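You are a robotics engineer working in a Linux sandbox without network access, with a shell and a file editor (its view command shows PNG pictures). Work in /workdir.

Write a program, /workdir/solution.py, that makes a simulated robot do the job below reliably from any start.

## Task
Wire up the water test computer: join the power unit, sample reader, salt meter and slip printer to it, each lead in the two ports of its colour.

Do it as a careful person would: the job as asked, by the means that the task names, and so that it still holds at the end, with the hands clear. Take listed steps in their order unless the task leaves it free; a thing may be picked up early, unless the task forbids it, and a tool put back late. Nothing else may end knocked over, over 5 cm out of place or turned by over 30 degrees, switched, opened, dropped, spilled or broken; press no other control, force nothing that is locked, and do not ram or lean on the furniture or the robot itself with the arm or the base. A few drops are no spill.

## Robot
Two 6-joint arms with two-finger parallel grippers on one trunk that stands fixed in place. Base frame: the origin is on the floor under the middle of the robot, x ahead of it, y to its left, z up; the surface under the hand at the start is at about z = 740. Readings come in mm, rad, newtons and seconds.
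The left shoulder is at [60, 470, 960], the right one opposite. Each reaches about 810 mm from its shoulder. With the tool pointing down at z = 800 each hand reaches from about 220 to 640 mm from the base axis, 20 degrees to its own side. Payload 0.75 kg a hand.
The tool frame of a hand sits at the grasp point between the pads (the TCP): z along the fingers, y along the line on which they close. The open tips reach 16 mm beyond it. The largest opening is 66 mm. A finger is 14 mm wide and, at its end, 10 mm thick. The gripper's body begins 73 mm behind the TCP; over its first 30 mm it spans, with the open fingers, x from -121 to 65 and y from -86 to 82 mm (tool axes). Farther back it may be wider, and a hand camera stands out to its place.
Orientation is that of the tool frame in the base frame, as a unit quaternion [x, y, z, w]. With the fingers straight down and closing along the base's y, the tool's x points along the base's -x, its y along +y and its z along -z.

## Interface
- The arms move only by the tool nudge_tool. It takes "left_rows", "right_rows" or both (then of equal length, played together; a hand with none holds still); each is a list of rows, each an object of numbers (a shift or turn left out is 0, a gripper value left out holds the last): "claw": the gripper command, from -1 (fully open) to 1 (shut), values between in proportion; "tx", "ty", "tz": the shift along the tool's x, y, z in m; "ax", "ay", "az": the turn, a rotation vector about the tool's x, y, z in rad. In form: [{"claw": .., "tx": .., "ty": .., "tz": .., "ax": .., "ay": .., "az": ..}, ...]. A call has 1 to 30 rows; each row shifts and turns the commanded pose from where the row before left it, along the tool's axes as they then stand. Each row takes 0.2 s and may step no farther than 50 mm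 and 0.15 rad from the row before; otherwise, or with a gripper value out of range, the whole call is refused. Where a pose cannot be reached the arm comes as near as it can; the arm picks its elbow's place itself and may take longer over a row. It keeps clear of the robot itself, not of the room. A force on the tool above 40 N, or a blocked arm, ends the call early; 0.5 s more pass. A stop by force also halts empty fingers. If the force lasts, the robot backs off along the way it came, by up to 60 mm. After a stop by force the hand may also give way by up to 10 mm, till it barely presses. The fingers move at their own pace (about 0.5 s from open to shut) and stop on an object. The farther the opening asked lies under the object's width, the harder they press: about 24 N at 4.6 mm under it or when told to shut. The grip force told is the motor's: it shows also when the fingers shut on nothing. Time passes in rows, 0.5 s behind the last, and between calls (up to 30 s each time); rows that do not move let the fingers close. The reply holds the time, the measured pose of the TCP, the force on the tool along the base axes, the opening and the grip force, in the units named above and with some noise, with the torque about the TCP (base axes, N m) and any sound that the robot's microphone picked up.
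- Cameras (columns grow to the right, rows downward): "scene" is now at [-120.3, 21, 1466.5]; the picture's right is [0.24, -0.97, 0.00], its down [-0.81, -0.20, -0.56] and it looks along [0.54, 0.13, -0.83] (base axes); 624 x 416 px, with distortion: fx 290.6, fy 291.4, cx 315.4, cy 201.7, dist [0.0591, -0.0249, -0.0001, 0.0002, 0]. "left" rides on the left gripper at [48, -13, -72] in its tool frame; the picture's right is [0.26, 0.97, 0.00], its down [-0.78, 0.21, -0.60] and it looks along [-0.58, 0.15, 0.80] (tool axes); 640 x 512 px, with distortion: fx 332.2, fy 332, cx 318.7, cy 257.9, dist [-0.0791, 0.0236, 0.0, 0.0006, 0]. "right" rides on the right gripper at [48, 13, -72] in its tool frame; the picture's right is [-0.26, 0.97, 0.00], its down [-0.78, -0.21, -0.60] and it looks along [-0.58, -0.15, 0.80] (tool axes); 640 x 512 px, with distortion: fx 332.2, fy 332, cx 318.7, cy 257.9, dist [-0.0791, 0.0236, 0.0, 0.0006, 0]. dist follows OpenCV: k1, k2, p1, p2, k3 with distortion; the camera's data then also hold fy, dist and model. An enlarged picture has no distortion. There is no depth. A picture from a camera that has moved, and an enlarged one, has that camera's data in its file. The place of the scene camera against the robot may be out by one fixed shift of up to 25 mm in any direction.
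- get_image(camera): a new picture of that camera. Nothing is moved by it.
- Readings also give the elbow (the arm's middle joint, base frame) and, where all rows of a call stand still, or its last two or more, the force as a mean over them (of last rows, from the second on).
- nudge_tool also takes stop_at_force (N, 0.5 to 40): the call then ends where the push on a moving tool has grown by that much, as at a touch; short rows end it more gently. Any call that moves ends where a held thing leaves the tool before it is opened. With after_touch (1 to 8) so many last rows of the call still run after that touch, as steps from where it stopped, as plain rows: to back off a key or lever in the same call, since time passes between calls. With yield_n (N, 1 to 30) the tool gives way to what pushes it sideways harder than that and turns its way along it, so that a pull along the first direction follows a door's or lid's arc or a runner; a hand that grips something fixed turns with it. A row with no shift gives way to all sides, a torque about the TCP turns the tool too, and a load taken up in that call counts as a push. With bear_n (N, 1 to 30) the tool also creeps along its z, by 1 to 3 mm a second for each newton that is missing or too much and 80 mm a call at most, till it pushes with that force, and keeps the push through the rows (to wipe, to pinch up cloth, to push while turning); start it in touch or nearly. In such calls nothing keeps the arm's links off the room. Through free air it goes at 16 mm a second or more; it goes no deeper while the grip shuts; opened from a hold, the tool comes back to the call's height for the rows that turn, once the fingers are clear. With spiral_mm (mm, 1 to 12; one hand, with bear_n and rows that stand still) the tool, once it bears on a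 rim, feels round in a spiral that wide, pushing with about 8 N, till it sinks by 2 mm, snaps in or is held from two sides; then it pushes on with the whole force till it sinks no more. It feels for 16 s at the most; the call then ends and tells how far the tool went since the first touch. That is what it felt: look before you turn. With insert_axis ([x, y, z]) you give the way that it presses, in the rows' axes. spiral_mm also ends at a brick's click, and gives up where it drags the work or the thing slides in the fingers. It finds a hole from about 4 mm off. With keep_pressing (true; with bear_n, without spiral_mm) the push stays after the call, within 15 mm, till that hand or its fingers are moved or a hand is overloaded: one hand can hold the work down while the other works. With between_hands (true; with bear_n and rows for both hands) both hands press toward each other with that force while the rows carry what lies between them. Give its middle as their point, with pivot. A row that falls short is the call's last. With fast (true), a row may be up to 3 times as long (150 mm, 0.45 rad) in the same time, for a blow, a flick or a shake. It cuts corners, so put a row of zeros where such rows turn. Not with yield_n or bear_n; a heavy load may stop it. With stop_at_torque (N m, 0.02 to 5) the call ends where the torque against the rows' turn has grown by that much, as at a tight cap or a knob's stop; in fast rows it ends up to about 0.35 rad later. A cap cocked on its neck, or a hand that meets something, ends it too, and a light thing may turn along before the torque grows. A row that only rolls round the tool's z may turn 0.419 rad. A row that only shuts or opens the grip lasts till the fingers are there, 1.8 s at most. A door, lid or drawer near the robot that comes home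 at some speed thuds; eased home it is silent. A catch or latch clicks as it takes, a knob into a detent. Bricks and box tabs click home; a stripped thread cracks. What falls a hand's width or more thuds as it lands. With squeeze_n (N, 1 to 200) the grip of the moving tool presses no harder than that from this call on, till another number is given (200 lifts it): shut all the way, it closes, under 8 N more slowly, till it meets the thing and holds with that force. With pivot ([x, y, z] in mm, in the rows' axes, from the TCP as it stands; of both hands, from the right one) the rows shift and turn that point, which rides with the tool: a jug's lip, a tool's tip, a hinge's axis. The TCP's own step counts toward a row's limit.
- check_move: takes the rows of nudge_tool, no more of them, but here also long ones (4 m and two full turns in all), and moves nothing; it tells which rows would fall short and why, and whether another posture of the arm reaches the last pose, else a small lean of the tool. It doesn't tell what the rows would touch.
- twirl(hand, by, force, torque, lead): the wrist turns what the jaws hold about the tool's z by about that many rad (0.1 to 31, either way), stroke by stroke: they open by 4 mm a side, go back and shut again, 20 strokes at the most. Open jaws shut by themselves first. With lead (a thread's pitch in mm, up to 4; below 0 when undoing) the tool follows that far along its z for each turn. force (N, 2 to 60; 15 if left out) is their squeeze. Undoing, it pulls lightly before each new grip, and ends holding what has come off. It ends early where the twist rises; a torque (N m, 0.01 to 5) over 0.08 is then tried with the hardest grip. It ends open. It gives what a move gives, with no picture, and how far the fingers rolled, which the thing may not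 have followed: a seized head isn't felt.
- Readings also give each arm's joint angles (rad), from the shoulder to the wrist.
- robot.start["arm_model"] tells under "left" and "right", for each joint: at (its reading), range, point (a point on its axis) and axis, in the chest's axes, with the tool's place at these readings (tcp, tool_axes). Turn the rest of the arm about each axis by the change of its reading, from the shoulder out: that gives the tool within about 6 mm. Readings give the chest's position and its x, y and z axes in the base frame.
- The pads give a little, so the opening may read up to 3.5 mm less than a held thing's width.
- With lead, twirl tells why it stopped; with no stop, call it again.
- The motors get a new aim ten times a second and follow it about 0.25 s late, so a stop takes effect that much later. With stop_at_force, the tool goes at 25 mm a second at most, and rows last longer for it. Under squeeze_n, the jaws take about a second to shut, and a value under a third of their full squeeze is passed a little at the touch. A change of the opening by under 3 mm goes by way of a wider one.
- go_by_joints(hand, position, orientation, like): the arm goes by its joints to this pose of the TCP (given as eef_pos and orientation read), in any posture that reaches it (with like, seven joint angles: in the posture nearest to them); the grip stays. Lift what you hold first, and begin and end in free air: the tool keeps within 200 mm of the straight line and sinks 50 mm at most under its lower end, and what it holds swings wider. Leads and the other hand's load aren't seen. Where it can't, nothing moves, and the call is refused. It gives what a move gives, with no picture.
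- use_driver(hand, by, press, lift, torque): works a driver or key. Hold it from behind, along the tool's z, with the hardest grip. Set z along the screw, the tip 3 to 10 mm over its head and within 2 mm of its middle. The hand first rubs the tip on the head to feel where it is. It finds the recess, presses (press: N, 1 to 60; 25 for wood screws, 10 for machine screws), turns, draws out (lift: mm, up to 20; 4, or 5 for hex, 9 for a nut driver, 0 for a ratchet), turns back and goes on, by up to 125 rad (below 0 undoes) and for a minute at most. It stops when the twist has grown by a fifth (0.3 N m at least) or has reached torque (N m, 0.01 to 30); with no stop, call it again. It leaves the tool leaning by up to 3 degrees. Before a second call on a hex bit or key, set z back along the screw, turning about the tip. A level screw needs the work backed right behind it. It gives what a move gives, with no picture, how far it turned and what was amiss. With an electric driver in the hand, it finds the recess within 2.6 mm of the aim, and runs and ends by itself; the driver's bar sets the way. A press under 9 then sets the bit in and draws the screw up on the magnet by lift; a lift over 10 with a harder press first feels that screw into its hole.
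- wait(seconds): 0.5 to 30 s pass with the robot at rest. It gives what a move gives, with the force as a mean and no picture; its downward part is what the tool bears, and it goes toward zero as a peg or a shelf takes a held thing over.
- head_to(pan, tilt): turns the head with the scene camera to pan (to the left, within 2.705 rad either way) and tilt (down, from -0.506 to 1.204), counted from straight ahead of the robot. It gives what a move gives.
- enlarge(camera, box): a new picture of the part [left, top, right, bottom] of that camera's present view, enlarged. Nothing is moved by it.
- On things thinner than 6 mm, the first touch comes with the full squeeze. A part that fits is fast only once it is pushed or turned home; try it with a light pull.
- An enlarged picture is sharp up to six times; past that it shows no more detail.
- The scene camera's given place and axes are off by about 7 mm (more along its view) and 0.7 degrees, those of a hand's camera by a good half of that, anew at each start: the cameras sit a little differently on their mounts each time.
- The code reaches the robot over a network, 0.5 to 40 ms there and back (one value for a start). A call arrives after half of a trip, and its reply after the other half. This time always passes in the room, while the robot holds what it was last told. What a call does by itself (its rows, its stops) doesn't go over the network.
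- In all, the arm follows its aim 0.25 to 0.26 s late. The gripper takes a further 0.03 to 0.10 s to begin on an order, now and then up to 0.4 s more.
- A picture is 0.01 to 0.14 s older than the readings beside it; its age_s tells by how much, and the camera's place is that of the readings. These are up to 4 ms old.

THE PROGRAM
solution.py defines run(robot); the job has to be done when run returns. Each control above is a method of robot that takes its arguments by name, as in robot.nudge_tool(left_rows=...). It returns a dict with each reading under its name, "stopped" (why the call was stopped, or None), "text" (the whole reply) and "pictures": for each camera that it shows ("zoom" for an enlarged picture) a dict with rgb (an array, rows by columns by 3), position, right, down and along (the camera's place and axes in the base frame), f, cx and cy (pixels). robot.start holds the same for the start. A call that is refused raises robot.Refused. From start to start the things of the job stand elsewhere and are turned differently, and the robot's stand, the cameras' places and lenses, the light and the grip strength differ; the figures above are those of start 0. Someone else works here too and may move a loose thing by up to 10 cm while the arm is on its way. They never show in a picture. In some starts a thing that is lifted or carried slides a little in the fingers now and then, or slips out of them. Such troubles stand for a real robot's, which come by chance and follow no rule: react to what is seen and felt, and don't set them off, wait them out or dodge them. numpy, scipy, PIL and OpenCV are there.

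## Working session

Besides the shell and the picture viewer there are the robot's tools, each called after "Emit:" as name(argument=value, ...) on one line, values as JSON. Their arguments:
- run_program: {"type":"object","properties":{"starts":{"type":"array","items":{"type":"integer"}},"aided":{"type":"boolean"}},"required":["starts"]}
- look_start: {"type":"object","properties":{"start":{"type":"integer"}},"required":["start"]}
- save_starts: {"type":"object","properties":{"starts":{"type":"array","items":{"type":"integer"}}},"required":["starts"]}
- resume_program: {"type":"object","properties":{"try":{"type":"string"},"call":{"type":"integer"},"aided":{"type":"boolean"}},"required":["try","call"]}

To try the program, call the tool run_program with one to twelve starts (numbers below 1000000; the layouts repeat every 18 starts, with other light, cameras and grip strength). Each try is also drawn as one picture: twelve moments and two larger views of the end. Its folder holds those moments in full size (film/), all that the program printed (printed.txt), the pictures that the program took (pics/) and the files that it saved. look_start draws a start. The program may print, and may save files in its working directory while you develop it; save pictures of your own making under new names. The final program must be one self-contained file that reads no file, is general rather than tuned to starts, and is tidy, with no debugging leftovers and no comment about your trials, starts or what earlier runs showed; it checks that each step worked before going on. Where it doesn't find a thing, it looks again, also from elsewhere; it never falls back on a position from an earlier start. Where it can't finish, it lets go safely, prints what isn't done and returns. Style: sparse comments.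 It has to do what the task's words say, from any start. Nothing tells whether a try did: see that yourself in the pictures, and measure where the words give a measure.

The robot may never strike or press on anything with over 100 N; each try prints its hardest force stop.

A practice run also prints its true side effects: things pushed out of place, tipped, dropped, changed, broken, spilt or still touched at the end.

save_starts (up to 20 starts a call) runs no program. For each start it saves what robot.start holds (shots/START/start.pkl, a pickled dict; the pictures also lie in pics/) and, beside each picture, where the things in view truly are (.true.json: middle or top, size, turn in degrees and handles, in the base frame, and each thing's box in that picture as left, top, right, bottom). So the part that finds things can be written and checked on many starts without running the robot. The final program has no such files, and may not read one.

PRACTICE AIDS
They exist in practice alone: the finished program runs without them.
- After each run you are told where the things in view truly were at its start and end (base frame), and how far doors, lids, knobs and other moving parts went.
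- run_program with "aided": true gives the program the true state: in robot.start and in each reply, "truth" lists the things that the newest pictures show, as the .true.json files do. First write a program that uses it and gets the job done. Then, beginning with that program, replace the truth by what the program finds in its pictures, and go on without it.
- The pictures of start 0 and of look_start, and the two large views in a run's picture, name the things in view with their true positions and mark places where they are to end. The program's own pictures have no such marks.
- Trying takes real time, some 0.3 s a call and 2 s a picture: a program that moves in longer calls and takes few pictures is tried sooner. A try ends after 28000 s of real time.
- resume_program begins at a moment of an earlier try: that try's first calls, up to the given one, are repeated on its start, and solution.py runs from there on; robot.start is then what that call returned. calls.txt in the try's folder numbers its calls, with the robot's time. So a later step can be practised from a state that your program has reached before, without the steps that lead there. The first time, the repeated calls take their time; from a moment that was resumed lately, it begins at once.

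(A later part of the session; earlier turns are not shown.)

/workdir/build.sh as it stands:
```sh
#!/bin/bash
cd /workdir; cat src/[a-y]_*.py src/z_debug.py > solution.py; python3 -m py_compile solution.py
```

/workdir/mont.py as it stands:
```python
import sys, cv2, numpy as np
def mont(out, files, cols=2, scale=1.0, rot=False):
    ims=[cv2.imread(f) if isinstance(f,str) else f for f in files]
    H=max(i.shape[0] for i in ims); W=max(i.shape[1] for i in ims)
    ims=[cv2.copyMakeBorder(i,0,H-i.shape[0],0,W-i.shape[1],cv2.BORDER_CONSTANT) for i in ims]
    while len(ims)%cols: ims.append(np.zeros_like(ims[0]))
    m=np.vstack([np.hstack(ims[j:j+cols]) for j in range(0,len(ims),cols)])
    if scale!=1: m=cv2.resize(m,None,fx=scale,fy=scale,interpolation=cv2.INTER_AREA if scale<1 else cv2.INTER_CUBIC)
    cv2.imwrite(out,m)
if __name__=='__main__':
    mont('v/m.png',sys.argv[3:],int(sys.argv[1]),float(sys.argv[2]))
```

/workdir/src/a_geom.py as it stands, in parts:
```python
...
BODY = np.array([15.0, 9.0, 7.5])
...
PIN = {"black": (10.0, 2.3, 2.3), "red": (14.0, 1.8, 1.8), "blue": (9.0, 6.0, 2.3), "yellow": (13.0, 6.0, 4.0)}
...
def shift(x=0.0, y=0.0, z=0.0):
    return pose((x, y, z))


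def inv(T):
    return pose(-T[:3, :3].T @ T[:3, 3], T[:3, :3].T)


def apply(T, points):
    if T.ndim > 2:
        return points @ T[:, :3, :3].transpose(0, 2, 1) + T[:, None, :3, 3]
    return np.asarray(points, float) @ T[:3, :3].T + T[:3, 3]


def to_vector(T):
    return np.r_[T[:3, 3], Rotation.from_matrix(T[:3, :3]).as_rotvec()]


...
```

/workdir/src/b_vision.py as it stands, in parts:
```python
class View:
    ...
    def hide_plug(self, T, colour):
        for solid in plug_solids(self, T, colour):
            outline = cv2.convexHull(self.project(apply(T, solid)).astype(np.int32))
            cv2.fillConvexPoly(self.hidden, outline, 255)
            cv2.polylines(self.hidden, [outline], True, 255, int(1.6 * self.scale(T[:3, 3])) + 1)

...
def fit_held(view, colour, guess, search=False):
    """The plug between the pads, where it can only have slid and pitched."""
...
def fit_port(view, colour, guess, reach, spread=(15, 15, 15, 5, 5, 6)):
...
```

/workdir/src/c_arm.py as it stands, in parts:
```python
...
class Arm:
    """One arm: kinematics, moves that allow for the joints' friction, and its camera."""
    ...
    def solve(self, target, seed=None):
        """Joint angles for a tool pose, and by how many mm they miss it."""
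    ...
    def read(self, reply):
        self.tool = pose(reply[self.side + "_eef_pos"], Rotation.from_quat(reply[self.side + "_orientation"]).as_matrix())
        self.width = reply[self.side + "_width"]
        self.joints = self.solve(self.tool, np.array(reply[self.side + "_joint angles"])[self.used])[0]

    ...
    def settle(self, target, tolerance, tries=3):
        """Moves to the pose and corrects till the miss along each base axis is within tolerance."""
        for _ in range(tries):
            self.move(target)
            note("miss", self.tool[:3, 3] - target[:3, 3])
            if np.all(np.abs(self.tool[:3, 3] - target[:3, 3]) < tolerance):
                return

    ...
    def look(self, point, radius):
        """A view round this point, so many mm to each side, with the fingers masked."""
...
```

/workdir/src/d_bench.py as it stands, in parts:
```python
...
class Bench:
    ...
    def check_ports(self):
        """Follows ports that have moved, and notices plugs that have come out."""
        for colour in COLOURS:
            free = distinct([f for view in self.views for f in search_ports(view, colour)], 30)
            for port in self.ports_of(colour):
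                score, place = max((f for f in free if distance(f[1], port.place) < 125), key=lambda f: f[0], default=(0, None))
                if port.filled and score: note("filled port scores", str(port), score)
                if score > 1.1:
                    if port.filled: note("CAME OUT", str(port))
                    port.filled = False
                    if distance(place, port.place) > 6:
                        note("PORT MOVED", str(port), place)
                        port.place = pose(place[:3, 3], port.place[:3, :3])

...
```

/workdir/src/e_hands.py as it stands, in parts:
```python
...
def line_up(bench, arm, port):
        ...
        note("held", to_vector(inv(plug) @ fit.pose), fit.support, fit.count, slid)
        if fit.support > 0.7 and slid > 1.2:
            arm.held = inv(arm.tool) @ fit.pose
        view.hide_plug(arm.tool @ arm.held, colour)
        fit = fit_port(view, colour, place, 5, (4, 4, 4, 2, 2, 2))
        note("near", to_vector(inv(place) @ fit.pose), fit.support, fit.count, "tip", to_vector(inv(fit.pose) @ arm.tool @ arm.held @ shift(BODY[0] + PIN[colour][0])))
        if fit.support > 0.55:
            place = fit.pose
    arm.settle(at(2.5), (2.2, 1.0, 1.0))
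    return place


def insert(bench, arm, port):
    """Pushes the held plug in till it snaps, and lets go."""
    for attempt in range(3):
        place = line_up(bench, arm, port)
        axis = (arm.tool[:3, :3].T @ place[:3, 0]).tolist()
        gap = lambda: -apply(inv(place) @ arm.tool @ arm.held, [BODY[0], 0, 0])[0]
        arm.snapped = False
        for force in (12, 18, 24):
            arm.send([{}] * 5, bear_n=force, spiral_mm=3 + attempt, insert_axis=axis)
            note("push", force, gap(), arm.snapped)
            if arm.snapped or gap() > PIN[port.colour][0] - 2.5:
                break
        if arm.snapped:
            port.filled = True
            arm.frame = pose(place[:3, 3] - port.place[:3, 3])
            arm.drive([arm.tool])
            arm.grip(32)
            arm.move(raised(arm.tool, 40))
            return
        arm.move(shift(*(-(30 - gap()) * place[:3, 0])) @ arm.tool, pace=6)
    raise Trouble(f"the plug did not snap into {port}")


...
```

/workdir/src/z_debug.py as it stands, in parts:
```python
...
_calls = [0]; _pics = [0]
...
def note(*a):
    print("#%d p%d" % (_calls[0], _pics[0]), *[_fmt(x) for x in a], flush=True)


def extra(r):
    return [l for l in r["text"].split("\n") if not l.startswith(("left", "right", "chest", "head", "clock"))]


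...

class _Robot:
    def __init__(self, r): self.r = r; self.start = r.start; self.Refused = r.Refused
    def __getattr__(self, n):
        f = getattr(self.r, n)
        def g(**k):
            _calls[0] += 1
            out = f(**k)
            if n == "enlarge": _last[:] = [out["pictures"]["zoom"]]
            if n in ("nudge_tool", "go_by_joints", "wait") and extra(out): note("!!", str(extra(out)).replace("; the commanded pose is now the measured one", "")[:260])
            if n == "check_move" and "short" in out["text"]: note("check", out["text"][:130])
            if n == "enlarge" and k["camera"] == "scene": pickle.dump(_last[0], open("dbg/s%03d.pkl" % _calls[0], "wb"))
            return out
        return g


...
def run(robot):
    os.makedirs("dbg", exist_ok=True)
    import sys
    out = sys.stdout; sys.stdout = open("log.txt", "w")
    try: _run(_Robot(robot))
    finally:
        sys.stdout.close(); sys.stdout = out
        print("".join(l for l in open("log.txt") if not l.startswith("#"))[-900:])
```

View /workdir/runs/012_start0/film.png

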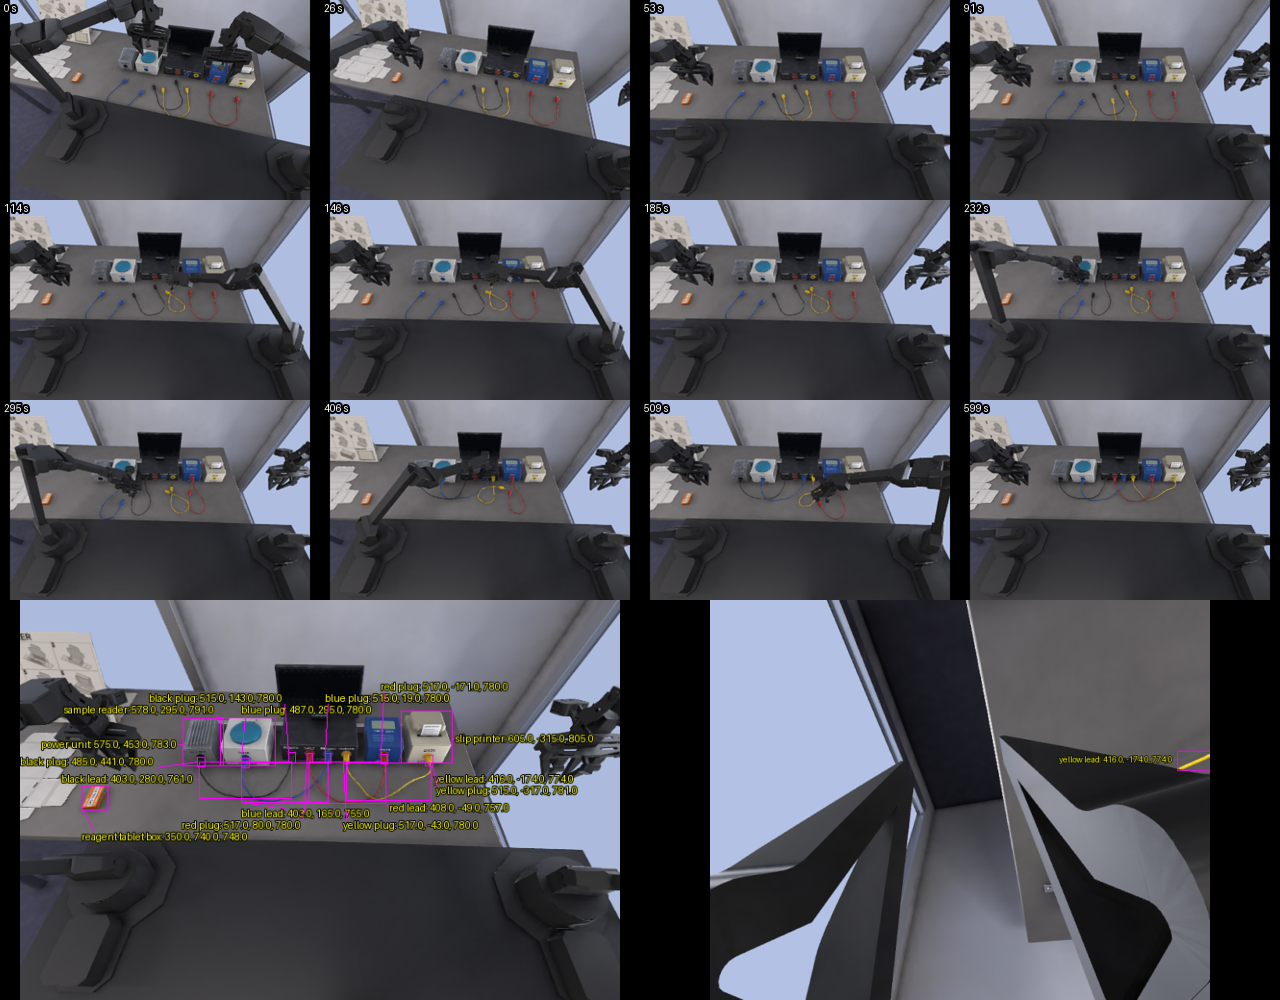

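```bash
cd /workdir && grep -v " miss " runs/012_start0/log.txt | cut -c1-200 | head -150
```

```text
#7 p0 calibration left 0.81 [6.3 3.5 0.5 0.3 -0.3 0.5]
#12 p0 calibration left 0.91 [5.7 2.8 0.7 0.4 0.4 0.3]
#18 p0 calibration right 0.88 [0.7 2.6 9.1 0.1 0.5 0.3]
#24 p0 ports (<515 426 780 y0>, <544 129 780 y0>, <517 279 780 y0>, <544 6 780 y0>, <544 -181 780 y0>, <544 68 780 y0>, <540 -327 780 y0>, <544 -54 780 y0>)
#26 p1 register left [-10.9 26.2 -2.7] 0.94
#29 p2 register right [-13.4 12.3 2.0] 0.93
#33 p2 loose black ((0.92, <483 62 747 y23>), (0.90, <410 194 747 y29>), (0.61, <493 626 747 y-120>))
#33 p2 loose blue ((0.98, <416 401 747 y-24>), (0.98, <353 263 747 y-24>))
#33 p2 loose red ((0.98, <444 -163 747 y-3>), (0.95, <440 -315 747 y-3>))
#33 p2 loose yellow ((0.99, <437 -13 747 y15>), (0.97, <400 133 747 y15>), (0.41, <302 104 747 y-159>))
#39 p4 crossings (yellow)
#40 p4 plan the yellow port of the computer <400 133 747 y15> left tilt 14.00 cost 7.01 spot <370 66 747 y18>
#42 p5 plug yellow 0.99 0.98 [-1.0 -2.5 2.2 0.5 3.8 3.7]
#44 p6 plug2 [0.4 0.1 0.1 0.8 3.0 0.1] 0.99 clutter (0, 0, 0, 0, 0, 0, 0, 0, 0, 0, 0, 0, 0, 0)
#47 p6 grip 17.00
#56 p6 loose black ((0.92, <483 62 747 y23>), (0.90, <410 194 747 y29>))
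#56 p6 loose blue ((0.98, <353 263 747 y-24>), (0.98, <416 401 747 y-24>))
#56 p6 loose red ((0.98, <444 -163 747 y-3>), (0.95, <440 -315 747 y-3>))
#56 p6 loose yellow ((0.99, <371 71 747 y12>), (0.98, <437 -13 747 y15>))
#57 p6 plan the yellow port of the computer <371 71 747 y12> right tilt 32.00 cost 1.10 spot None
#59 p7 plug yellow 0.84 0.97 [-4.5 8.7 -2.1 2.1 3.3 -0.4]
#61 p8 plug2 [0.1 -1.5 -0.5 2.5 1.3 -0.0] 0.97 clutter (0, 0, 0, 0, 0, 0, 0, 0, 0, 0, 0, 0, 0, 0)
#66 p8 grip 17.30
#68 p9 held [0.8 0.1 -0.1 0.2 0.8 0.4] 0.94 43
#69 p10 port [-5.1 1.4 -1.8 2.1 -1.5 -0.1] 0.98 90
#71 p11 held [-0.0 0.0 0.0 0.2 0.0 0.2] 0.94 44 0.12
#71 p11 near [0.2 -0.3 -0.3 0.3 -0.9 -0.1] 0.98 94 tip [-30.2 -2.5 0.7 -0.6 1.7 0.3]
#73 p12 held [-0.1 0.1 0.0 0.2 0.1 0.2] 0.86 44 0.20
#73 p12 near [-0.8 0.2 0.5 0.5 0.1 0.4] 0.98 68 tip [-13.4 -2.6 -2.2 -0.7 0.4 -0.3]
#75 p13 held [-0.3 0.1 0.2 0.1 0.2 0.4] 0.87 44 0.47
#75 p13 near [-0.0 0.2 0.3 0.1 0.2 0.2] 0.97 61 tip [-6.1 -1.7 -1.7 -0.4 -0.0 -0.3]
#79 p13 !! ['the right tool went since the first touch: [1.2, 1.8, -4.1]', 'stops so far: 1, the hardest at 40 N', 'stopped in row 5 (right hand): the force on the tool passed its limit at 40 N (the r
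#79 p13 push 12 8.55 False
#80 p13 !! ['the right tool went since the first touch: [0.5, 2.7, 2.4]', 'stops so far: 2, the hardest at 40 N', 'stopped in row 5 (right hand): the force on the tool passed its limit at 40 N (the re
#80 p13 push 18 7.87 False
#81 p13 !! ['the right tool went since the first touch: [-0.2, 5.7, -2.4]', 'stops so far: 3, the hardest at 40 N', 'stopped in row 5 (right hand): the force on the tool passed its limit at 40 N (the 
#81 p13 push 24 7.80 False
#82 p13 !! ['stops so far: 3, the hardest at 40 N']
#83 p13 !! ['stops so far: 3, the hardest at 40 N']
#84 p14 held [-0.4 -0.1 -0.5 0.0 -0.3 -0.4] 0.99 44
#85 p15 port [-5.5 1.4 -1.8 2.2 0.3 0.1] 0.99 43
#86 p15 !! ['stops so far: 3, the hardest at 40 N']
#87 p16 held [-0.1 -0.0 0.0 -0.0 0.2 -0.2] 0.86 45 0.16
#87 p16 near [1.6 0.1 0.1 0.6 0.2 0.7] 0.95 68 tip [-24.0 1.3 3.9 -0.6 -0.4 -0.6]
#88 p16 !! ['stops so far: 3, the hardest at 40 N']
#89 p17 held [-0.4 0.1 0.9 0.0 -4.0 0.1] 0.54 47 2.93
#89 p17 near [0.6 -0.5 0.5 0.2 0.2 0.5] 0.97 68 tip [-11.3 0.7 -0.2 -0.2 -0.3 -0.3]
#90 p17 !! ['stops so far: 3, the hardest at 40 N']
#91 p18 held [-0.9 0.1 1.1 -0.1 -3.6 0.1] 0.53 47 3.04
#91 p18 near [-0.0 0.5 0.3 0.3 0.1 0.2] 0.99 60 tip [-3.8 1.1 -0.3 -0.1 0.0 0.0]
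#92 p18 !! ['stops so far: 3, the hardest at 40 N']
#93 p18 !! ['stops so far: 3, the hardest at 40 N']
#94 p18 !! ['the right tool went since the first touch: [0.0, 3.6, 0.3]', 'stops so far: 4, the hardest at 40 N', 'stopped in row 5 (right hand): the force on the tool passed its limit at 40 N (the re
#94 p18 push 12 10.98 False
#95 p18 !! ['stops so far: 4, the hardest at 40 N']
#96 p18 !! ['stops so far: 4, the hardest at 40 N']
#97 p19 held [-0.1 -0.0 -0.0 -0.1 0.1 -0.3] 0.90 44
#98 p20 port [-4.5 1.3 -1.5 2.0 -1.2 0.5] 0.98 79
#99 p20 !! ['stops so far: 4, the hardest at 40 N']
#100 p21 held [0.0 0.0 -0.0 -0.0 -0.0 -0.1] 0.90 45 0.07
#100 p21 near [2.0 -1.0 -0.7 0.8 0.2 -0.0] 0.96 102 tip [-28.4 -1.0 -0.2 -1.0 0.1 -0.2]
#101 p21 !! ['stops so far: 4, the hardest at 40 N']
#102 p22 held [-0.0 0.1 -0.2 0.1 -1.4 0.1] 0.84 47 0.44
#102 p22 near [-0.5 0.4 0.7 0.2 1.0 0.4] 0.97 75 tip [-10.2 -0.5 -1.2 -0.1 -0.8 -0.4]
#103 p22 !! ['stops so far: 4, the hardest at 40 N']
#104 p23 held [-0.1 0.1 -0.2 -0.1 -1.2 0.2] 0.86 47 0.45
#104 p23 near [-0.7 0.6 0.4 0.2 0.2 0.4] 0.97 68 tip [-3.6 1.6 -1.3 0.1 -0.3 -0.2]
#105 p23 !! ['stops so far: 4, the hardest at 40 N']
#106 p23 !! ['the right tool went since the first touch: [-0.1, 3.9, 0.9]', 'stops so far: 5, the hardest at 40 N', 'stopped in row 5 (right hand): the force on the tool passed its limit at 40 N (the 
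#106 p23 push 12 10.54 False
#107 p23 !! ['stops so far: 5, the hardest at 40 N']
#108 p23 !! ['stops so far: 5, the hardest at 40 N']
#109 p23 !! ['stops so far: 5, the hardest at 40 N']
#110 p23 !! ['stops so far: 5, the hardest at 40 N']
#111 p23 !! ['stops so far: 5, the hardest at 40 N']
#112 p23 !! ['stops so far: 5, the hardest at 40 N']
#113 p23 !! ['stops so far: 5, the hardest at 40 N']
#114 p23 !! ['stops so far: 5, the hardest at 40 N']
#115 p23 !! ['stops so far: 5, the hardest at 40 N']
Trouble: the plug did not snap into the yellow port of the computer.
#118 p23 loose black ((0.92, <483 62 747 y23>), (0.90, <410 194 747 y29>))
#118 p23 loose blue ((0.98, <353 263 747 y-24>), (0.98, <416 401 747 y-24>))
#118 p23 loose red ((0.98, <444 -163 747 y-3>), (0.95, <440 -315 747 y-3>))
#118 p23 loose yellow ((0.96, <471 -46 747 y0>), (0.92, <443 -16 747 y66>))
#119 p23 !! ['stops so far: 5, the hardest at 40 N']
#121 p24 !! ['stops so far: 5, the hardest at 40 N']
#122 p24 !! ['stops so far: 5, the hardest at 40 N']
#124 p25 !! ['stops so far: 5, the hardest at 40 N']
#124 p25 crossings ()
#125 p25 plan the black port of the computer <483 62 747 y23> left tilt 20.00 cost 0.04 spot None
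#126 p25 !! ['stops so far: 5, the hardest at 40 N']
#127 p26 plug black 0.85 0.77 [3.3 -2.4 -2.9 0.0 1.3 3.3]
#128 p26 !! ['stops so far: 5, the hardest at 40 N']
#129 p27 plug2 [-1.4 -0.2 2.2 0.7 -1.9 0.0] 0.86 clutter (0, 0, 0, 0, 0, 0, 0, 0, 0, 0, 0, 0, 0, 5)
#130 p27 !! ['stops so far: 5, the hardest at 40 N']
#131 p27 !! ['stops so far: 5, the hardest at 40 N']
#132 p27 !! ['stops so far: 5, the hardest at 40 N']
#132 p27 grip 17.10
#133 p27 !! ['stops so far: 5, the hardest at 40 N']
#134 p28 held [-0.0 0.3 1.8 0.3 -0.1 -0.5] 0.80 66
#135 p29 port [2.2 -0.0 0.4 -0.0 1.4 3.4] 0.00 96
#136 p30 port [3.3 -0.1 -0.0 0.0 1.4 3.7] 0.85 97
#137 p30 !! ['stops so far: 5, the hardest at 40 N']
#138 p31 held [0.3 0.1 -0.3 0.0 -0.6 0.1] 0.76 63 0.36
#138 p31 near [-2.1 -2.1 0.6 -0.0 0.3 -0.3] 0.94 75 tip [-23.4 2.1 -0.4 -0.1 -0.3 -0.2]
#139 p31 !! ['stops so far: 5, the hardest at 40 N']
#140 p32 held [0.7 -0.1 -0.5 0.1 -0.4 -0.8] 0.86 62 0.91
#140 p32 near [-0.4 -0.8 0.4 -0.0 0.8 -0.4] 0.95 67 tip [-10.6 0.6 -1.8 -0.1 -0.9 0.5]
#141 p32 !! ['stops so far: 5, the hardest at 40 N']
#142 p33 held [0.9 -0.0 -0.7 0.1 -1.0 -0.2] 0.82 62 0.94
#142 p33 near [-0.5 -0.7 0.0 -0.0 0.5 -0.2] 0.97 49 tip [-3.5 0.1 -1.4 0.1 -0.7 0.2]
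#143 p33 !! ['stops so far: 5, the hardest at 40 N']
#144 p33 !! ['stops so far: 5, the hardest at 40 N']
#145 p33 !! ['the left tool went since the first touch: [5.1, -0.1, -0.1]', 'heard: snap', 'stops so far: 5, the hardest at 40 N', 'stopped in row 5 (left hand): it sank and bears again, or is held fr
#145 p33 push 12 -1.66 True
#146 p33 !! ['stops so far: 5, the hardest at 40 N']
#147 p33 !! ['stops so far: 5, the hardest at 40 N']
#148 p33 !! ['stops so far: 5, the hardest at 40 N']
#149 p33 !! ['stops so far: 5, the hardest at 40 N']
#152 p33 filled port scores the black port of the computer 0.88
#152 p33 loose black ((0.93, <408 199 747 y-3>))
#152 p33 loose blue ((0.98, <353 263 747 y-24>), (0.98, <416 401 747 y-24>))
#152 p33 loose red ((0.98, <444 -163 747 y-3>), (0.95, <440 -315 747 y-3>))
#152 p33 loose yellow ((0.96, <471 -46 747 y0>), (0.92, <443 -16 747 y66>))
#153 p33 plan the blue port of the sample reader <416 401 747 y-24> left tilt 14.00 cost 0.20 spot None
#154 p33 !! ['stops so far: 5, the hardest at 40 N']
#155 p34 plug blue 0.98 0.97 [-1.8 -8.2 2.1 -2.0 3.9 2.2]
#156 p34 !! ['stops so far: 5, the hardest at 40 N']
#157 p35 plug2 [-0.5 1.3 0.2 -1.0 4.5 0.4] 0.98 clutter (0, 0, 0, 0, 0, 0, 0, 0, 0, 0, 0, 0, 0, 0)
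#158 p35 !! ['stops so far: 5, the hardest at 40 N']
#159 p35 !! ['stops so far: 5, the hardest at 40 N']
#160 p35 !! ['stops so far: 5, the hardest at 40 N']
#161 p35 !! ['stops so far: 5, the hardest at 40 N']
#161 p35 grip 17.00
#162 p35 !! ['stops so far: 5, the hardest at 40 N']
#163 p36 held [1.6 -0.0 -0.1 0.3 0.9 1.0] 0.98 71
#164 p37 port [-1.3 4.3 0.4 -0.2 1.0 2.8] 0.98 135
#165 p37 !! ['stops so far: 5, the hardest at 40 N']
#166 p38 held [0.1 0.0 -0.1 0.1 -0.1 0.0] 0.98 71 0.06
#166 p38 near [-0.2 -2.0 -0.3 -0.0 0.6 0.2] 0.96 102 tip [-20.0 4.2 2.2 0.4 -1.5 -0.3]
#167 p38 !! ['stops so far: 5, the hardest at 40 N']
#168 p39 held [0.0 0.0 -0.0 0.2 0.1 0.0] 0.97 70 0.05
#168 p39 near [-0.2 -0.8 0.5 -0.3 0.2 -0.3] 0.98 100 tip [-9.2 1.9 -0.1 0.4 -0.9 0.1]
#169 p39 !! ['stops so far: 5, the hardest at 40 N']
#170 p40 held [-0.0 0.0 0.0 0.0 0.0 -0.0] 0.98 70 0.01
#170 p40 near [0.0 -1.1 0.2 -0.1 0.8 -0.1] 0.99 71 tip [-3.3 1.4 -0.1 0.3 -0.9 0.2]
#171 p40 !! ['stops so far: 5, the hardest at 40 N']
#172 p40 !! ['the left tool went since the first touch: [5.6, 0.0, 0.0]', 'heard: snap', 'stops so far: 5, the hardest at 40 N', 'stopped in row 5 (left hand): it sank and bears again, or is held from
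#172 p40 push 12 -0.54 True
#173 p40 !! ['stops so far: 5, the hardest at 40 N']
```

```bash
cd /workdir && cat > lg.sh <<'EOF'
#!/bin/bash
# usage: lg.sh run [from] [to]
d=$(ls -d /workdir/runs/$1* | head -1)
grep -v " miss " $d/log.txt | grep -v "!! \['stops so far[^']*'\]$" | sed "s/'stops so far[^']*', //; s/the \(left\|right\) tool went since the first touch/went/; s/stopped in row . (\(left\|right\) hand): //" | awk -v a=${2:-0} -v b=${3:-99999} '{ if ($0 ~ /^#/) {n=substr($1,2)+0}; if (n>=a && n<=b) print }' | cut -c1-${W:-170}
EOF
chmod +x lg.sh; ./lg.sh 012 173 | grep -v " held \| loose \| plug2 "; grep -n "^79\b\|^ *79[ :.]" runs/012_start0/calls.txt | cut -c1-600
```

```text
#179 p40 filled port scores the black port of the computer 0.88
#179 p40 filled port scores the blue port of the sample reader 0.87
#180 p40 plan the red port of the salt meter <440 -315 747 y-3> right tilt 20.00 cost 0.04 spot None
#182 p41 plug red 0.98 0.77 [-0.5 0.4 -0.4 1.9 0.1 -0.7]
#189 p42 grip 17.00
#192 p44 port [-1.5 -1.3 -0.0 -0.0 -0.6 -1.3] 0.95 78
#194 p45 near [0.7 0.5 -0.7 -0.0 0.1 -0.0] 0.93 85 tip [-24.8 2.5 2.0 0.0 -0.3 0.3]
#196 p46 near [-0.4 0.3 0.4 -0.0 0.5 0.6] 0.95 67 tip [-9.8 1.2 -0.5 -0.0 -0.6 -0.9]
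#198 p47 near [-0.2 -0.0 0.3 0.0 0.2 0.2] 0.98 52 tip [-3.8 0.6 -1.2 0.0 -0.1 -0.5]
#200 p47 !! ['went: [0.1, 1.6, -2.8]', 'the force on the tool passed its limit at 40 N (the readings are from after the stop)']
#200 p47 push 12 11.52 False
#204 p49 port [-0.6 -0.2 -0.1 -0.0 -0.5 -0.5] 0.94 80
#206 p50 near [0.4 0.6 -0.5 -0.0 0.0 0.1] 0.94 84 tip [-27.1 1.7 3.0 -0.1 -0.6 0.1]
#208 p51 near [-0.4 0.3 0.3 0.0 0.6 0.7] 0.96 62 tip [-11.8 -0.2 1.8 -0.0 -0.5 -0.9]
#210 p52 near [-0.3 0.0 0.4 -0.0 0.1 0.4] 0.98 48 tip [-3.1 1.1 -0.0 0.0 -0.4 -0.3]
#212 p52 push 12 -1.85 True
#219 p52 filled port scores the black port of the computer 0.88
#219 p52 filled port scores the blue port of the sample reader 0.89
#219 p52 filled port scores the red port of the salt meter 0.92
#220 p52 plan the black port of the power unit <408 199 747 y-3> left tilt 14.00 cost 0.13 spot None
#222 p53 plug black 0.89 0.64 [1.9 1.0 -1.3 0.8 0.6 4.5]
#227 p54 grip 17.40
#230 p56 port [-0.8 2.3 -0.1 0.0 1.7 9.7] 0.97 114
#232 p57 near [-0.3 -0.3 -0.9 -0.0 0.2 0.1] 0.95 99 tip [-26.8 0.5 -1.9 -0.0 0.1 -0.4]
#234 p58 near [-0.3 -0.9 0.6 -0.0 0.5 -0.5] 0.95 70 tip [-12.5 2.0 -1.4 0.0 -0.2 0.7]
#236 p59 near [-0.2 -0.8 0.5 -0.0 0.4 -0.0] 0.97 56 tip [-4.9 1.1 -0.5 -0.3 -0.4 0.1]
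#238 p59 push 12 -1.38 True
#245 p59 filled port scores the black port of the computer 0.88
#245 p59 filled port scores the black port of the power unit 0.90
#245 p59 filled port scores the blue port of the sample reader 0.89
#245 p59 filled port scores the red port of the salt meter 0.92
#246 p59 plan the yellow port of the computer <443 -16 747 y66> right tilt 26.00 cost 0.35 spot None
#248 p60 plug yellow 0.95 0.97 [5.2 2.0 1.6 0.8 -1.2 -0.8]
#250 p61 COMB 19.00 -21
#259 p61 grip 17.00
#262 p63 port [-1.1 -0.1 -1.9 2.6 0.1 -0.2] 0.96 125
#264 p64 near [1.5 0.1 0.5 0.3 0.1 -0.2] 0.95 120 tip [-28.1 0.6 -2.1 -0.2 0.3 0.4]
#266 p65 near [-0.9 0.5 0.5 0.1 0.9 0.9] 0.97 85 tip [-12.1 0.0 -0.5 0.2 -0.8 -0.8]
#268 p66 near [0.1 0.0 0.1 0.3 0.8 -0.1] 0.98 73 tip [-4.1 -0.7 -0.7 -0.5 -0.7 -0.0]
#270 p66 !! ['went: [5.9, 0.7, -0.2]', 'heard: snap', 'the force on the tool passed its limit at 40 N (the readings are from after the stop)']
#270 p66 push 12 -1.94 True
#277 p66 filled port scores the black port of the computer 0.88
#277 p66 filled port scores the black port of the power unit 0.88
#277 p66 filled port scores the blue port of the sample reader 0.87
#277 p66 filled port scores the red port of the salt meter 0.92
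#277 p66 filled port scores the yellow port of the computer 0.88
#278 p66 plan the blue port of the computer <381 270 747 y-9> left tilt 14.00 cost 7.55 spot <352 174 747 y0>
#280 p67 plug blue 0.88 0.86 [-0.6 -0.3 0.7 -0.4 3.8 4.8]
#282 p68 COMB -27.00 31.00
#290 p68 grip 6.70
Trouble: the fingers did not close cleanly on the blue plug.
#295 p68 filled port scores the black port of the computer 0.88
#295 p68 filled port scores the black port of the power unit 0.88
#295 p68 filled port scores the blue port of the sample reader 0.87
#295 p68 filled port scores the red port of the salt meter 0.92
#295 p68 filled port scores the yellow port of the computer 0.88
#296 p68 plan the blue port of the computer <433 257 747 y-9> left tilt 20.00 cost 5.67 spot None
#298 p69 plug blue 0.95 0.98 [-0.2 -0.7 0.1 -0.6 4.1 2.3]
#300 p70 COMB -27.00 31.00
#308 p70 grip 17.10
#311 p72 port [4.6 1.5 -1.7 0.0 -0.3 2.4] 0.95 140
#313 p73 near [-0.4 -2.3 -0.3 -0.2 0.3 -0.3] 0.94 124 tip [-29.1 4.9 -8.8 0.6 0.8 -0.3]
#315 p74 near [-0.6 -1.3 0.6 -0.4 1.1 -0.6] 0.95 110 tip [-13.5 3.1 -6.8 1.0 -0.3 0.3]
#317 p75 near [-0.3 -0.6 0.2 -0.1 1.1 0.2] 0.97 103 tip [-6.3 1.2 -3.4 0.3 -1.0 -0.5]
#321 p75 !! ['the force on the tool passed its limit at 40 N (the readings are from after the stop)']
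#321 p75 push 12 9.17 False
#325 p77 port [2.5 0.1 -1.8 -0.1 3.4 0.0] 0.95 98
#327 p78 near [-0.0 -2.5 0.1 -0.2 0.6 -0.1] 0.98 74 tip [-22.7 -1.3 10.6 -0.8 -1.3 0.2]
#329 p79 near [0.3 -1.0 0.5 -0.2 -0.3 -0.6] 0.99 61 tip [-9.8 -0.3 5.6 -0.6 0.0 0.9]
#331 p80 near [-0.2 -0.5 0.5 -0.0 -0.3 0.1] 0.99 33 tip [-2.7 0.5 2.3 -0.2 0.3 -0.0]
#335 p80 !! ['went: [0.2, -1.9, -6.0]', 'stops so far: 8, the hardest at 40 N']
#335 p80 push 12 8.38 False
Trouble: the left arm fell short.
#348 p80 filled port scores the black port of the computer 0.88
#348 p80 filled port scores the black port of the power unit 0.88
#348 p80 filled port scores the blue port of the sample reader 0.89
#348 p80 filled port scores the red port of the salt meter 0.92
#348 p80 filled port scores the yellow port of the computer 0.89
#349 p80 plan the blue port of the computer <473 -4 747 y-33> left tilt 38.00 cost 1.87 spot None
#351 p81 plug blue 0.87 0.91 [4.0 0.9 0.3 -1.0 7.5 6.2]
#353 p82 COMB 23.00 -21
#360 p82 grip 16.90
#363 p84 port [6.6 3.8 -0.3 -0.4 -1.1 -0.1] 0.98 129
#365 p85 near [-0.7 -2.4 0.1 -0.2 0.6 -0.2] 0.96 66 tip [-23.3 2.2 0.7 0.1 -0.7 0.4]
#367 p86 near [0.3 -0.6 -0.0 0.1 0.2 -0.0] 0.84 40 tip [-11.6 1.4 0.6 -0.1 -0.3 0.1]
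#369 p87 near [1.0 -0.5 -0.2 0.0 0.1 -0.0] 0.00 28 tip [-5.6 -2.0 -0.3 -0.5 -0.3 -0.2]
#371 p87 push 12 -0.82 True
#378 p87 filled port scores the black port of the computer 0.88
#378 p87 filled port scores the black port of the power unit 0.89
#378 p87 filled port scores the blue port of the computer 0.88
#378 p87 filled port scores the blue port of the sample reader 0.89
#378 p87 filled port scores the red port of the salt meter 0.92
#378 p87 filled port scores the yellow port of the computer 0.87
#379 p87 plan the red port of the computer <445 -162 747 y-6> right tilt 14.00 cost 7.03 spot <334 -96 747 y-18>
#381 p88 plug red 0.98 0.94 [-0.9 2.5 -0.4 1.3 2.6 -3.4]
#387 p89 grip 17.00
#396 p89 filled port scores the black port of the computer 0.88
#396 p89 filled port scores the black port of the power unit 0.88
#396 p89 filled port scores the blue port of the computer 0.88
#396 p89 filled port scores the blue port of the sample reader 0.89
#396 p89 filled port scores the red port of the salt meter 0.92
#396 p89 filled port scores the yellow port of the computer 0.86
#397 p89 plan the red port of the computer <352 -94 747 y23> right tilt 14.00 cost 7.92 spot <316 48 747 y18>
#399 p90 plug red 0.99 0.96 [0.0 6.0 0.0 1.9 2.7 -2.0]
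#404 p91 grip 17.20
#413 p91 filled port scores the black port of the computer 0.88
#413 p91 filled port scores the black port of the power unit 0.88
#413 p91 filled port scores the blue port of the computer 0.88
#413 p91 filled port scores the blue port of the sample reader 0.89
#413 p91 filled port scores the red port of the salt meter 0.92
#413 p91 filled port scores the yellow port of the computer 0.86
#414 p91 plan the red port of the computer <327 41 747 y59> left tilt 14.00 cost 1.70 spot None
#416 p92 plug red 0.99 0.96 [-3.7 6.3 0.8 1.2 2.5 3.1]
#418 p93 COMB -27.00 31.00
#425 p93 grip 17.10
#428 p95 port [-2.5 0.1 -1.9 0.0 1.8 3.2] 0.95 114
#430 p96 near [-0.2 -2.1 0.5 0.0 0.1 -0.1] 0.94 89 tip [-23.9 3.6 -2.2 0.0 -0.1 0.3]
#432 p97 near [0.1 -0.8 0.2 0.0 0.0 -0.1] 0.92 78 tip [-11.0 1.3 -1.2 -0.1 -0.1 0.4]
#434 p98 near [-0.2 -0.6 0.3 -0.0 0.3 -0.1] 0.93 55 tip [-3.0 0.8 -0.7 0.1 -0.2 0.0]
#436 p98 !! ['went: [5.2, 0.0, 0.0]', 'heard: snap', 'the force on the tool passed its limit at 40 N (the readings are from after the stop)']
#436 p98 push 12 -0.43 True
#443 p98 filled port scores the black port of the computer 0.88
#443 p98 filled port scores the black port of the power unit 0.89
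#443 p98 filled port scores the blue port of the computer 0.88
#443 p98 filled port scores the blue port of the sample reader 0.89
#443 p98 filled port scores the red port of the salt meter 0.92
#443 p98 filled port scores the red port of the computer 0.87
#443 p98 filled port scores the yellow port of the computer 0.86
#444 p98 plan the yellow port of the slip printer <457 -104 747 y-72> right tilt 14.00 cost 2.36 spot None
#446 p99 plug yellow 0.90 0.85 [-0.8 -4.5 -2.7 4.7 10.1 8.2]
#448 p100 COMB -27.00 31.00
#456 p100 grip 17.20
#459 p102 port [3.1 -6.5 2.6 1.8 -1.4 0.9] 0.97 166
#461 p103 near [-0.9 0.8 -0.1 0.5 0.6 0.2] 0.96 123 tip [-22.6 1.6 -1.6 0.3 -0.3 -0.5]
#463 p104 near [0.2 -0.1 -0.1 0.1 0.1 0.4] 0.98 125 tip [-13.6 2.6 -2.8 0.5 0.2 -0.5]
#465 p105 near [-0.7 -0.1 0.2 0.2 0.5 0.4] 0.99 81 tip [-5.0 1.4 -3.1 0.1 -0.1 -0.9]
#468 p105 push 12 -2.18 False
#469 p105 push 18 -6.54 True
#476 p105 filled port scores the black port of the computer 0.88
#476 p105 filled port scores the black port of the power unit 0.88
#476 p105 filled port scores the blue port of the computer 0.88
#476 p105 filled port scores the blue port of the sample reader 0.89
#476 p105 filled port scores the red port of the salt meter 0.92
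#476 p105 filled port scores the red port of the computer 0.87
#476 p105 filled port scores the yellow port of the slip printer 0.94
#476 p105 filled port scores the yellow port of the computer 0.86
All four leads are plugged in.
79:79 122.2 s nudge_tool
```

```bash
cd /workdir && ls runs/012_start0 | head -20; sed -n 76,82p runs/012_start0/calls.txt | cut -c1-400; grep "^#7[6-9] \|^#80 " runs/012_start0/log.txt
```

```text
calls.txt
dbg
film
film.png
log.txt
pics
printed.txt
solution.py
76 113.5 s nudge_tool
77 114.4 s nudge_tool
78 115.2 s nudge_tool
79 122.2 s nudge_tool
80 130.1 s nudge_tool
81 134.0 s nudge_tool
82 135.5 s nudge_tool
#76 p13 miss [0.1 0.8 -1.6]
#77 p13 miss [-1.1 -0.8 -3.9]
#78 p13 miss [-1.3 -2.1 -4.3]
#79 p13 !! ['the right tool went since the first touch: [1.2, 1.8, -4.1]', 'stops so far: 1, the hardest at 40 N', 'stopped in row 5 (right hand): the force on the tool passed its limit at 40 N (the readings are from after the stop)']
#79 p13 push 12 8.55 False
#80 p13 !! ['the right tool went since the first touch: [0.5, 2.7, 2.4]', 'stops so far: 2, the hardest at 40 N', 'stopped in row 5 (right hand): the force on the tool passed its limit at 40 N (the readings are from after the stop)']
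#80 p13 push 18 7.87 False
```

```bash
cd /workdir && grep " miss \| push \| grip " runs/012_start0/log.txt | awk '{ $2=""; printf "%s |", $0; if ($0 ~ /push|grip/) print "" }' | sed 's/ miss//g' | cut -c1-220
```

```text
#46  [-0.1 -0.3 0.5] |#47  grip 17.00 |
#63  [-0.6 0.3 -2.9] |#64  [-0.6 0.1 -3.0] |#65  [-0.6 -0.1 -3.0] |#66  grip 17.30 |
#76  [0.1 0.8 -1.6] |#77  [-1.1 -0.8 -3.9] |#78  [-1.3 -2.1 -4.3] |#79  push 12 8.55 False |
#80  push 18 7.87 False |
#81  push 24 7.80 False |
#92  [0.1 1.2 -0.5] |#93  [-1.8 -0.1 -0.5] |#94  push 12 10.98 False |
#105  [-0.6 0.5 -0.5] |#106  push 12 10.54 False |
#131  [0.4 -1.0 0.4] |#132  grip 17.10 |
#143  [-0.1 1.2 -0.8] |#144  [0.9 0.3 -0.5] |#145  push 12 -1.66 True |
#159  [2.6 -1.6 1.2] |#160  [1.1 -1.6 0.8] |#161  grip 17.00 |
#171  [0.3 -0.5 0.2] |#172  push 12 -0.54 True |
#186  [-1.0 0.9 -1.3] |#187  [-1.4 -1.3 -1.6] |#188  [-0.4 -1.7 -1.1] |#189  grip 17.00 |
#199  [-0.2 0.2 -0.9] |#200  push 12 11.52 False |
#211  [0.4 0.9 0.2] |#212  push 12 -1.85 True |
#226  [0.7 -0.1 -0.1] |#227  grip 17.40 |
#237  [-0.7 0.5 0.1] |#238  push 12 -1.38 True |
#252  [0.9 2.4 -0.2] |#253  [0.0 0.0 -3.2] |#254  [0.0 -0.6 -3.1] |#256  [-1.1 -1.8 -2.3] |#257  [-0.5 -0.1 -1.8] |#258  [-1.9 -0.3 -2.4] |#259  grip 17.00 |
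#269  [1.1 -0.8 -0.9] |#270  push 12 -1.94 True |
#284  [2.6 0.4 1.3] |#285  [1.5 -0.7 -0.0] |#287  [3.1 -0.0 -2.6] |#288  [0.9 0.6 -2.9] |#289  [-1.8 1.2 -2.5] |#290  grip 6.70 |
#302  [2.6 0.1 -1.2] |#303  [-0.7 1.1 -2.9] |#304  [-2.2 1.0 -2.7] |#306  [4.2 -0.3 -0.4] |#307  [1.9 -0.1 -0.2] |#308  grip 17.10 |
#318  [-1.3 0.8 -2.1] |#319  [-0.5 1.1 -0.5] |#320  [0.2 1.1 -2.2] |#321  push 12 9.17 False |
#332  [0.7 -0.6 1.2] |#333  [0.2 -0.7 -1.2] |#334  [-0.8 -2.0 0.5] |#335  push 12 8.38 False |
#355  [0.5 1.4 -2.2] |#356  [-2.9 -2.8 -0.8] |#357  [-0.5 0.1 1.9] |#359  [0.0 0.4 0.4] |#360  grip 16.90 |
#370  [-0.2 -0.6 -0.7] |#371  push 12 -0.82 True |
#385  [0.6 0.7 3.0] |#386  [-0.5 -0.9 -0.1] |#387  grip 17.00 |
#403  [0.5 1.5 0.5] |#404  grip 17.20 |
#420  [0.7 -2.1 1.0] |#421  [0.1 -0.1 -1.4] |#422  [0.5 0.8 -0.5] |#424  [0.6 1.2 -0.1] |#425  grip 17.10 |
#435  [0.6 -0.0 -0.4] |#436  push 12 -0.43 True |
#450  [1.0 4.3 0.9] |#451  [1.6 1.0 -1.5] |#452  [0.6 -0.2 -3.4] |#454  [2.2 -3.5 -1.0] |#455  [1.7 -1.3 -0.4] |#456  grip 17.20 |
#466  [0.5 -0.7 -1.3] |#467  [0.8 -0.6 -0.9] |#468  push 12 -2.18 False |
#469  push 18 -6.54 True |
```

```bash
cd /workdir && python3 mont.py 4 0.5 runs/012_start0/dbg/{013,018,023,047,067,068,075,080}.jpg
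```

```text
(no output)
```

View /workdir/v/m.png

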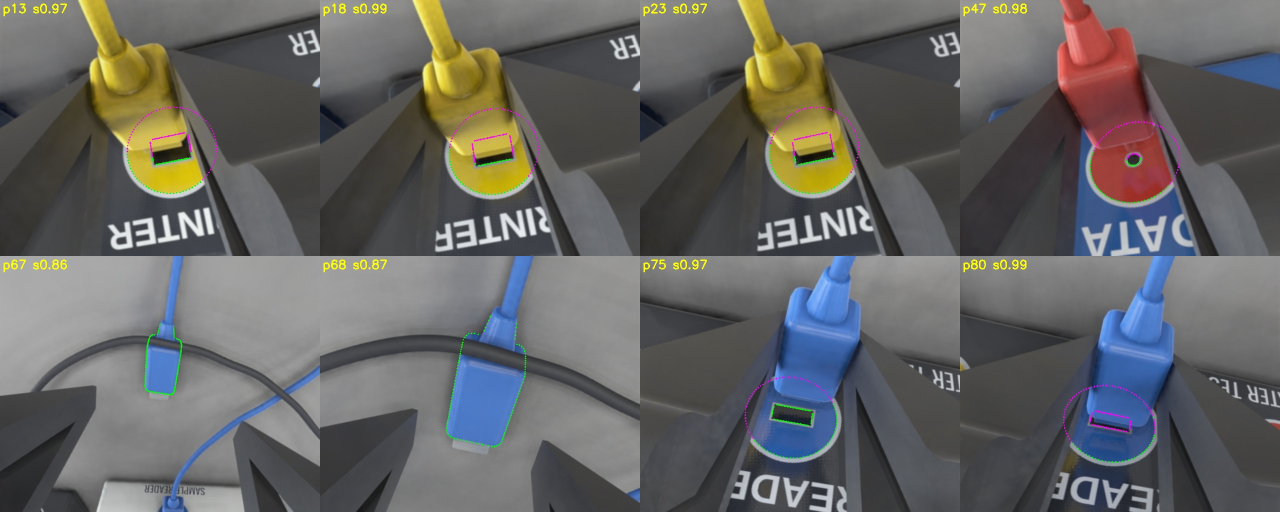

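```bash
cd /workdir && python3 - <<'EOF'
s=open('src/z_debug.py').read()
s=s.replace('''class _Robot:''','''_rec = []
_send = Arm.send
def _send2(self, rows, **options):
    before = dict(tool0=self.tool, joints0=self.joints.copy(), command=self.command, lag=self.lag.copy(), held=self.held is not None)
    try:
        return _send(self, rows, **options)
    finally:
        r = _reply[0]
        _rec.append(dict(before, n=_calls[0], side=self.side, rows=rows, options=options, tool=self.tool, joints=self.joints.copy(), after=self.command,
                         cj=self.solve(before["command"])[0], force=r[self.side + "_ft_force"], torque=r[self.side + "_torque"], clock=r["clock"], stopped=r["stopped"], width=self.width))
Arm.send = _send2
_reply = [None]


class _Robot:''')
s=s.replace('''            out = f(**k)
''','''            out = f(**k)
            if n == "nudge_tool": _reply[0] = out
''')
s=s.replace('''("left", "right", "chest", "head", "clock"))]''','''("left", "right", "chest", "head", "clock", "stops so far"))]''')
s=s.replace('''        sys.stdout.close();''','''        pickle.dump(dict(rec=_rec, start={k: v for k, v in robot.start.items() if k != "pictures"}), open("rec.pkl", "wb"))
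        sys.stdout.close();''')
open('src/z_debug.py','w').write(s)

s=open('src/e_hands.py').read()
s=s.replace('''    arm.settle(at(2.5), (2.2, 1.0, 1.0))
    return place
''','''    arm.settle(at(2.5), (2.2, 1.0, 1.0))
    note("before", peek(arm, colour, place))
    return place
''')
s=s.replace('''            note("push", force, gap(), arm.snapped)
''','''            note("push", force, gap(), arm.snapped, "" if arm.snapped else peek(arm, port.colour, place))
''')
open('src/e_hands.py','w').write(s)
s=open('src/z_debug.py').read()
s=s.replace('''_rec = []''','''def peek(arm, colour, place):
    view = arm.look(apply(place, [-17, 0, 0]), 35)
    plug = fit_held(view, colour, arm.tool @ arm.held)
    view.hide_plug(plug.pose, colour)
    fit = fit_port(view, colour, place, 5, (4, 4, 4, 2, 2, 2))
    tip = shift(BODY[0] + PIN[colour][0])
    return ("read", (inv(place) @ arm.tool @ arm.held @ tip)[:3, 3], "seen", (inv(fit.pose) @ arm.tool @ arm.held @ tip)[:3, 3], "both", to_vector(inv(fit.pose) @ plug.pose @ tip), plug.support, fit.support)


_rec = []''')
open('src/z_debug.py','w').write(s)
s=open('src/d_bench.py').read()
s=s.replace('''if port.filled and score: note(''','''if port.filled and score > 0.96: note(''')
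open('src/d_bench.py','w').write(s)
EOF
./build.sh
```

```text
(no output)
```

Emit:
run_program(starts=[9,7])

```text
start 9: the program ran to its end; ended at 958 s after 773 calls; force stops 17, the hardest at 40 N; side effects: none; picture: runs/013_start9/film.png
truly, at the start (base frame, mm): blue lead middle [328.0, 405.0, 743.0]; blue plug middle [430.0, 505.0, 747.0], turned -78.0 degrees; blue plug middle [461.0, 354.0, 747.0], turned -78.0 degrees; black lead middle [356.0, 121.0, 744.0]; black plug middle [422.0, 249.0, 747.0], turned -60.0 degrees; black plug middle [498.0, 116.0, 747.0], turned -61.0 degrees; yellow lead middle [373.0, 4.0, 744.0]; yellow plug middle [502.0, 67.0, 748.0], turned -97.0 degrees; yellow plug middle [486.0, -86.0, 747.0], turned -96.0 degrees; red lead middle [334.0, -246.0, 743.0]; red plug middle [444.0, -152.0, 747.0], turned -82.0 degrees; red plug middle [466.0, -305.0, 747.0], turned -82.0 degrees; salt meter middle [626.0, -123.0, 780.0], turned -89.0 degrees; test computer middle [637.0, 102.0, 877.0], turned -84.0 degrees; sample reader middle [635.0, 341.0, 791.0], turned -87.0 degrees; slip printer middle [634.0, -275.0, 805.0], turned -88.0 degrees
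truly, at the end (base frame, mm): blue lead middle [459.0, 224.0, 771.0]; blue plug middle [544.0, 335.0, 780.0], turned -82.0 degrees; blue plug middle [462.0, 71.0, 754.0], turned 99.0 degrees; black lead middle [465.0, 311.0, 757.0]; black plug middle [559.0, 475.0, 780.0], turned -83.0 degrees; black plug middle [539.0, 182.0, 780.0], turned -82.0 degrees; yellow lead middle [449.0, -137.0, 758.0]; yellow plug middle [564.0, -2.0, 780.0], turned -83.0 degrees; yellow plug middle [545.0, -278.0, 780.0], turned -88.0 degrees; red lead middle [447.0, -8.0, 757.0]; red plug middle [549.0, 121.0, 780.0], turned -83.0 degrees; red plug middle [567.0, -122.0, 780.0], turned -89.0 degrees; reagent tablet box middle [400.0, 790.0, 748.0], turned 7.0 degrees; power unit middle [651.0, 485.0, 783.0], turned -84.0 degrees; sample reader middle [635.0, 341.0, 791.0], turned -87.0 degrees; slip printer middle [634.0, -275.0, 805.0], turned -88.0 degrees
truly, parts that move: white mailer right inner wall turns from 90 (shut) to 0 (open) degrees: 0 at the start, 0 to 0 on the way, 0 at the end
Trouble: no black plug lies where it was seen.
Trouble: no arm reaches the black plug.
Trouble: no arm reaches the black plug.
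Trouble: the fingers did not close cleanly on the blue plug.
Trouble: the fingers did not close cleanly on the blue plug.
Trouble: the blue port of the computer is not where it was seen.
Trouble: the plug did not snap into the red port of the computer.
Trouble: the plug did not snap into the blue port of the computer.
Trouble: the fingers did not close cleanly on the blue plug.
Trouble: the fingers did not close cleanly on the blue plug.
Trouble: the blue port of the computer is not where it was seen.
Trouble: the fingers did not close cleanly on the blue plug.
Not done: no plug in the blue port of the computer.

start 7: the program ran to its end; ended at 841 s after 594 calls; force stops 5, the hardest at 41 N; side effects: none; picture: runs/013_start7/film.png
truly, at the start (base frame, mm): blue lead middle [254.0, 195.0, 743.0]; blue plug middle [367.0, 282.0, 747.0], turned -85.0 degrees; blue plug middle [380.0, 129.0, 747.0], turned -85.0 degrees; black lead middle [173.0, 86.0, 744.0]; black plug middle [294.0, 154.0, 748.0], turned -96.0 degrees; black plug middle [291.0, -2.0, 747.0], turned -97.0 degrees; yellow lead middle [220.0, 39.0, 743.0]; yellow plug middle [364.0, 28.0, 747.0], turned -126.0 degrees; yellow plug middle [272.0, -95.0, 747.0], turned -127.0 degrees; red lead middle [118.0, -272.0, 739.0]; red plug middle [249.0, -212.0, 747.0], turned -97.0 degrees; red plug middle [230.0, -364.0, 747.0], turned -97.0 degrees; test computer middle [505.0, 0.0, 877.0], turned -90.0 degrees; sample reader middle [492.0, 248.0, 791.0], turned -87.0 degrees; salt meter middle [490.0, -231.0, 780.0], turned -95.0 degrees; power unit middle [493.0, 399.0, 783.0], turned -91.0 degrees
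truly, at the end (base frame, mm): blue lead middle [317.0, 127.0, 763.0]; blue plug middle [404.0, 241.0, 780.0], turned -88.0 degrees; blue plug middle [415.0, -31.0, 781.0], turned -91.0 degrees; black lead middle [321.0, 232.0, 764.0]; black plug middle [415.0, 398.0, 780.0], turned -88.0 degrees; black plug middle [414.0, 92.0, 780.0], turned -90.0 degrees; yellow lead middle [316.0, -239.0, 758.0]; yellow plug middle [417.0, -94.0, 780.0], turned -89.0 degrees; yellow plug middle [417.0, -384.0, 780.0], turned -90.0 degrees; red lead middle [311.0, -108.0, 756.0]; red plug middle [416.0, 30.0, 780.0], turned -90.0 degrees; red plug middle [417.0, -238.0, 780.0], turned -90.0 degrees; slip printer middle [506.0, -384.0, 805.0], turned -90.0 degrees; power unit middle [505.0, 398.0, 783.0], turned -90.0 degrees; reagent tablet box middle [250.0, 690.0, 748.0], turned 7.0 degrees; sample reader middle [494.0, 246.0, 791.0], turned -86.0 degrees
Trouble: the plug did not snap into the red port of the salt meter.
Trouble: no arm reaches the red plug.
Trouble: no arm reaches the red plug.
Trouble: the left arm was stopped: stopped in row 7 (left hand): the force on the tool passed its limit at 41 N (the readings are from after the stop); the commanded pose is now the measured one.
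Trouble: the left arm fell short.
Trouble: the right arm was stopped: stopped in row 4 (right hand): the force on the tool passed its limit at 40 N (the readings are from after the stop); the commanded pose is now the measured one.
Trouble: the red port of the salt meter is not where it was seen.
Trouble: the red port of the salt meter is not where it was seen.
All four leads are plugged in.
```

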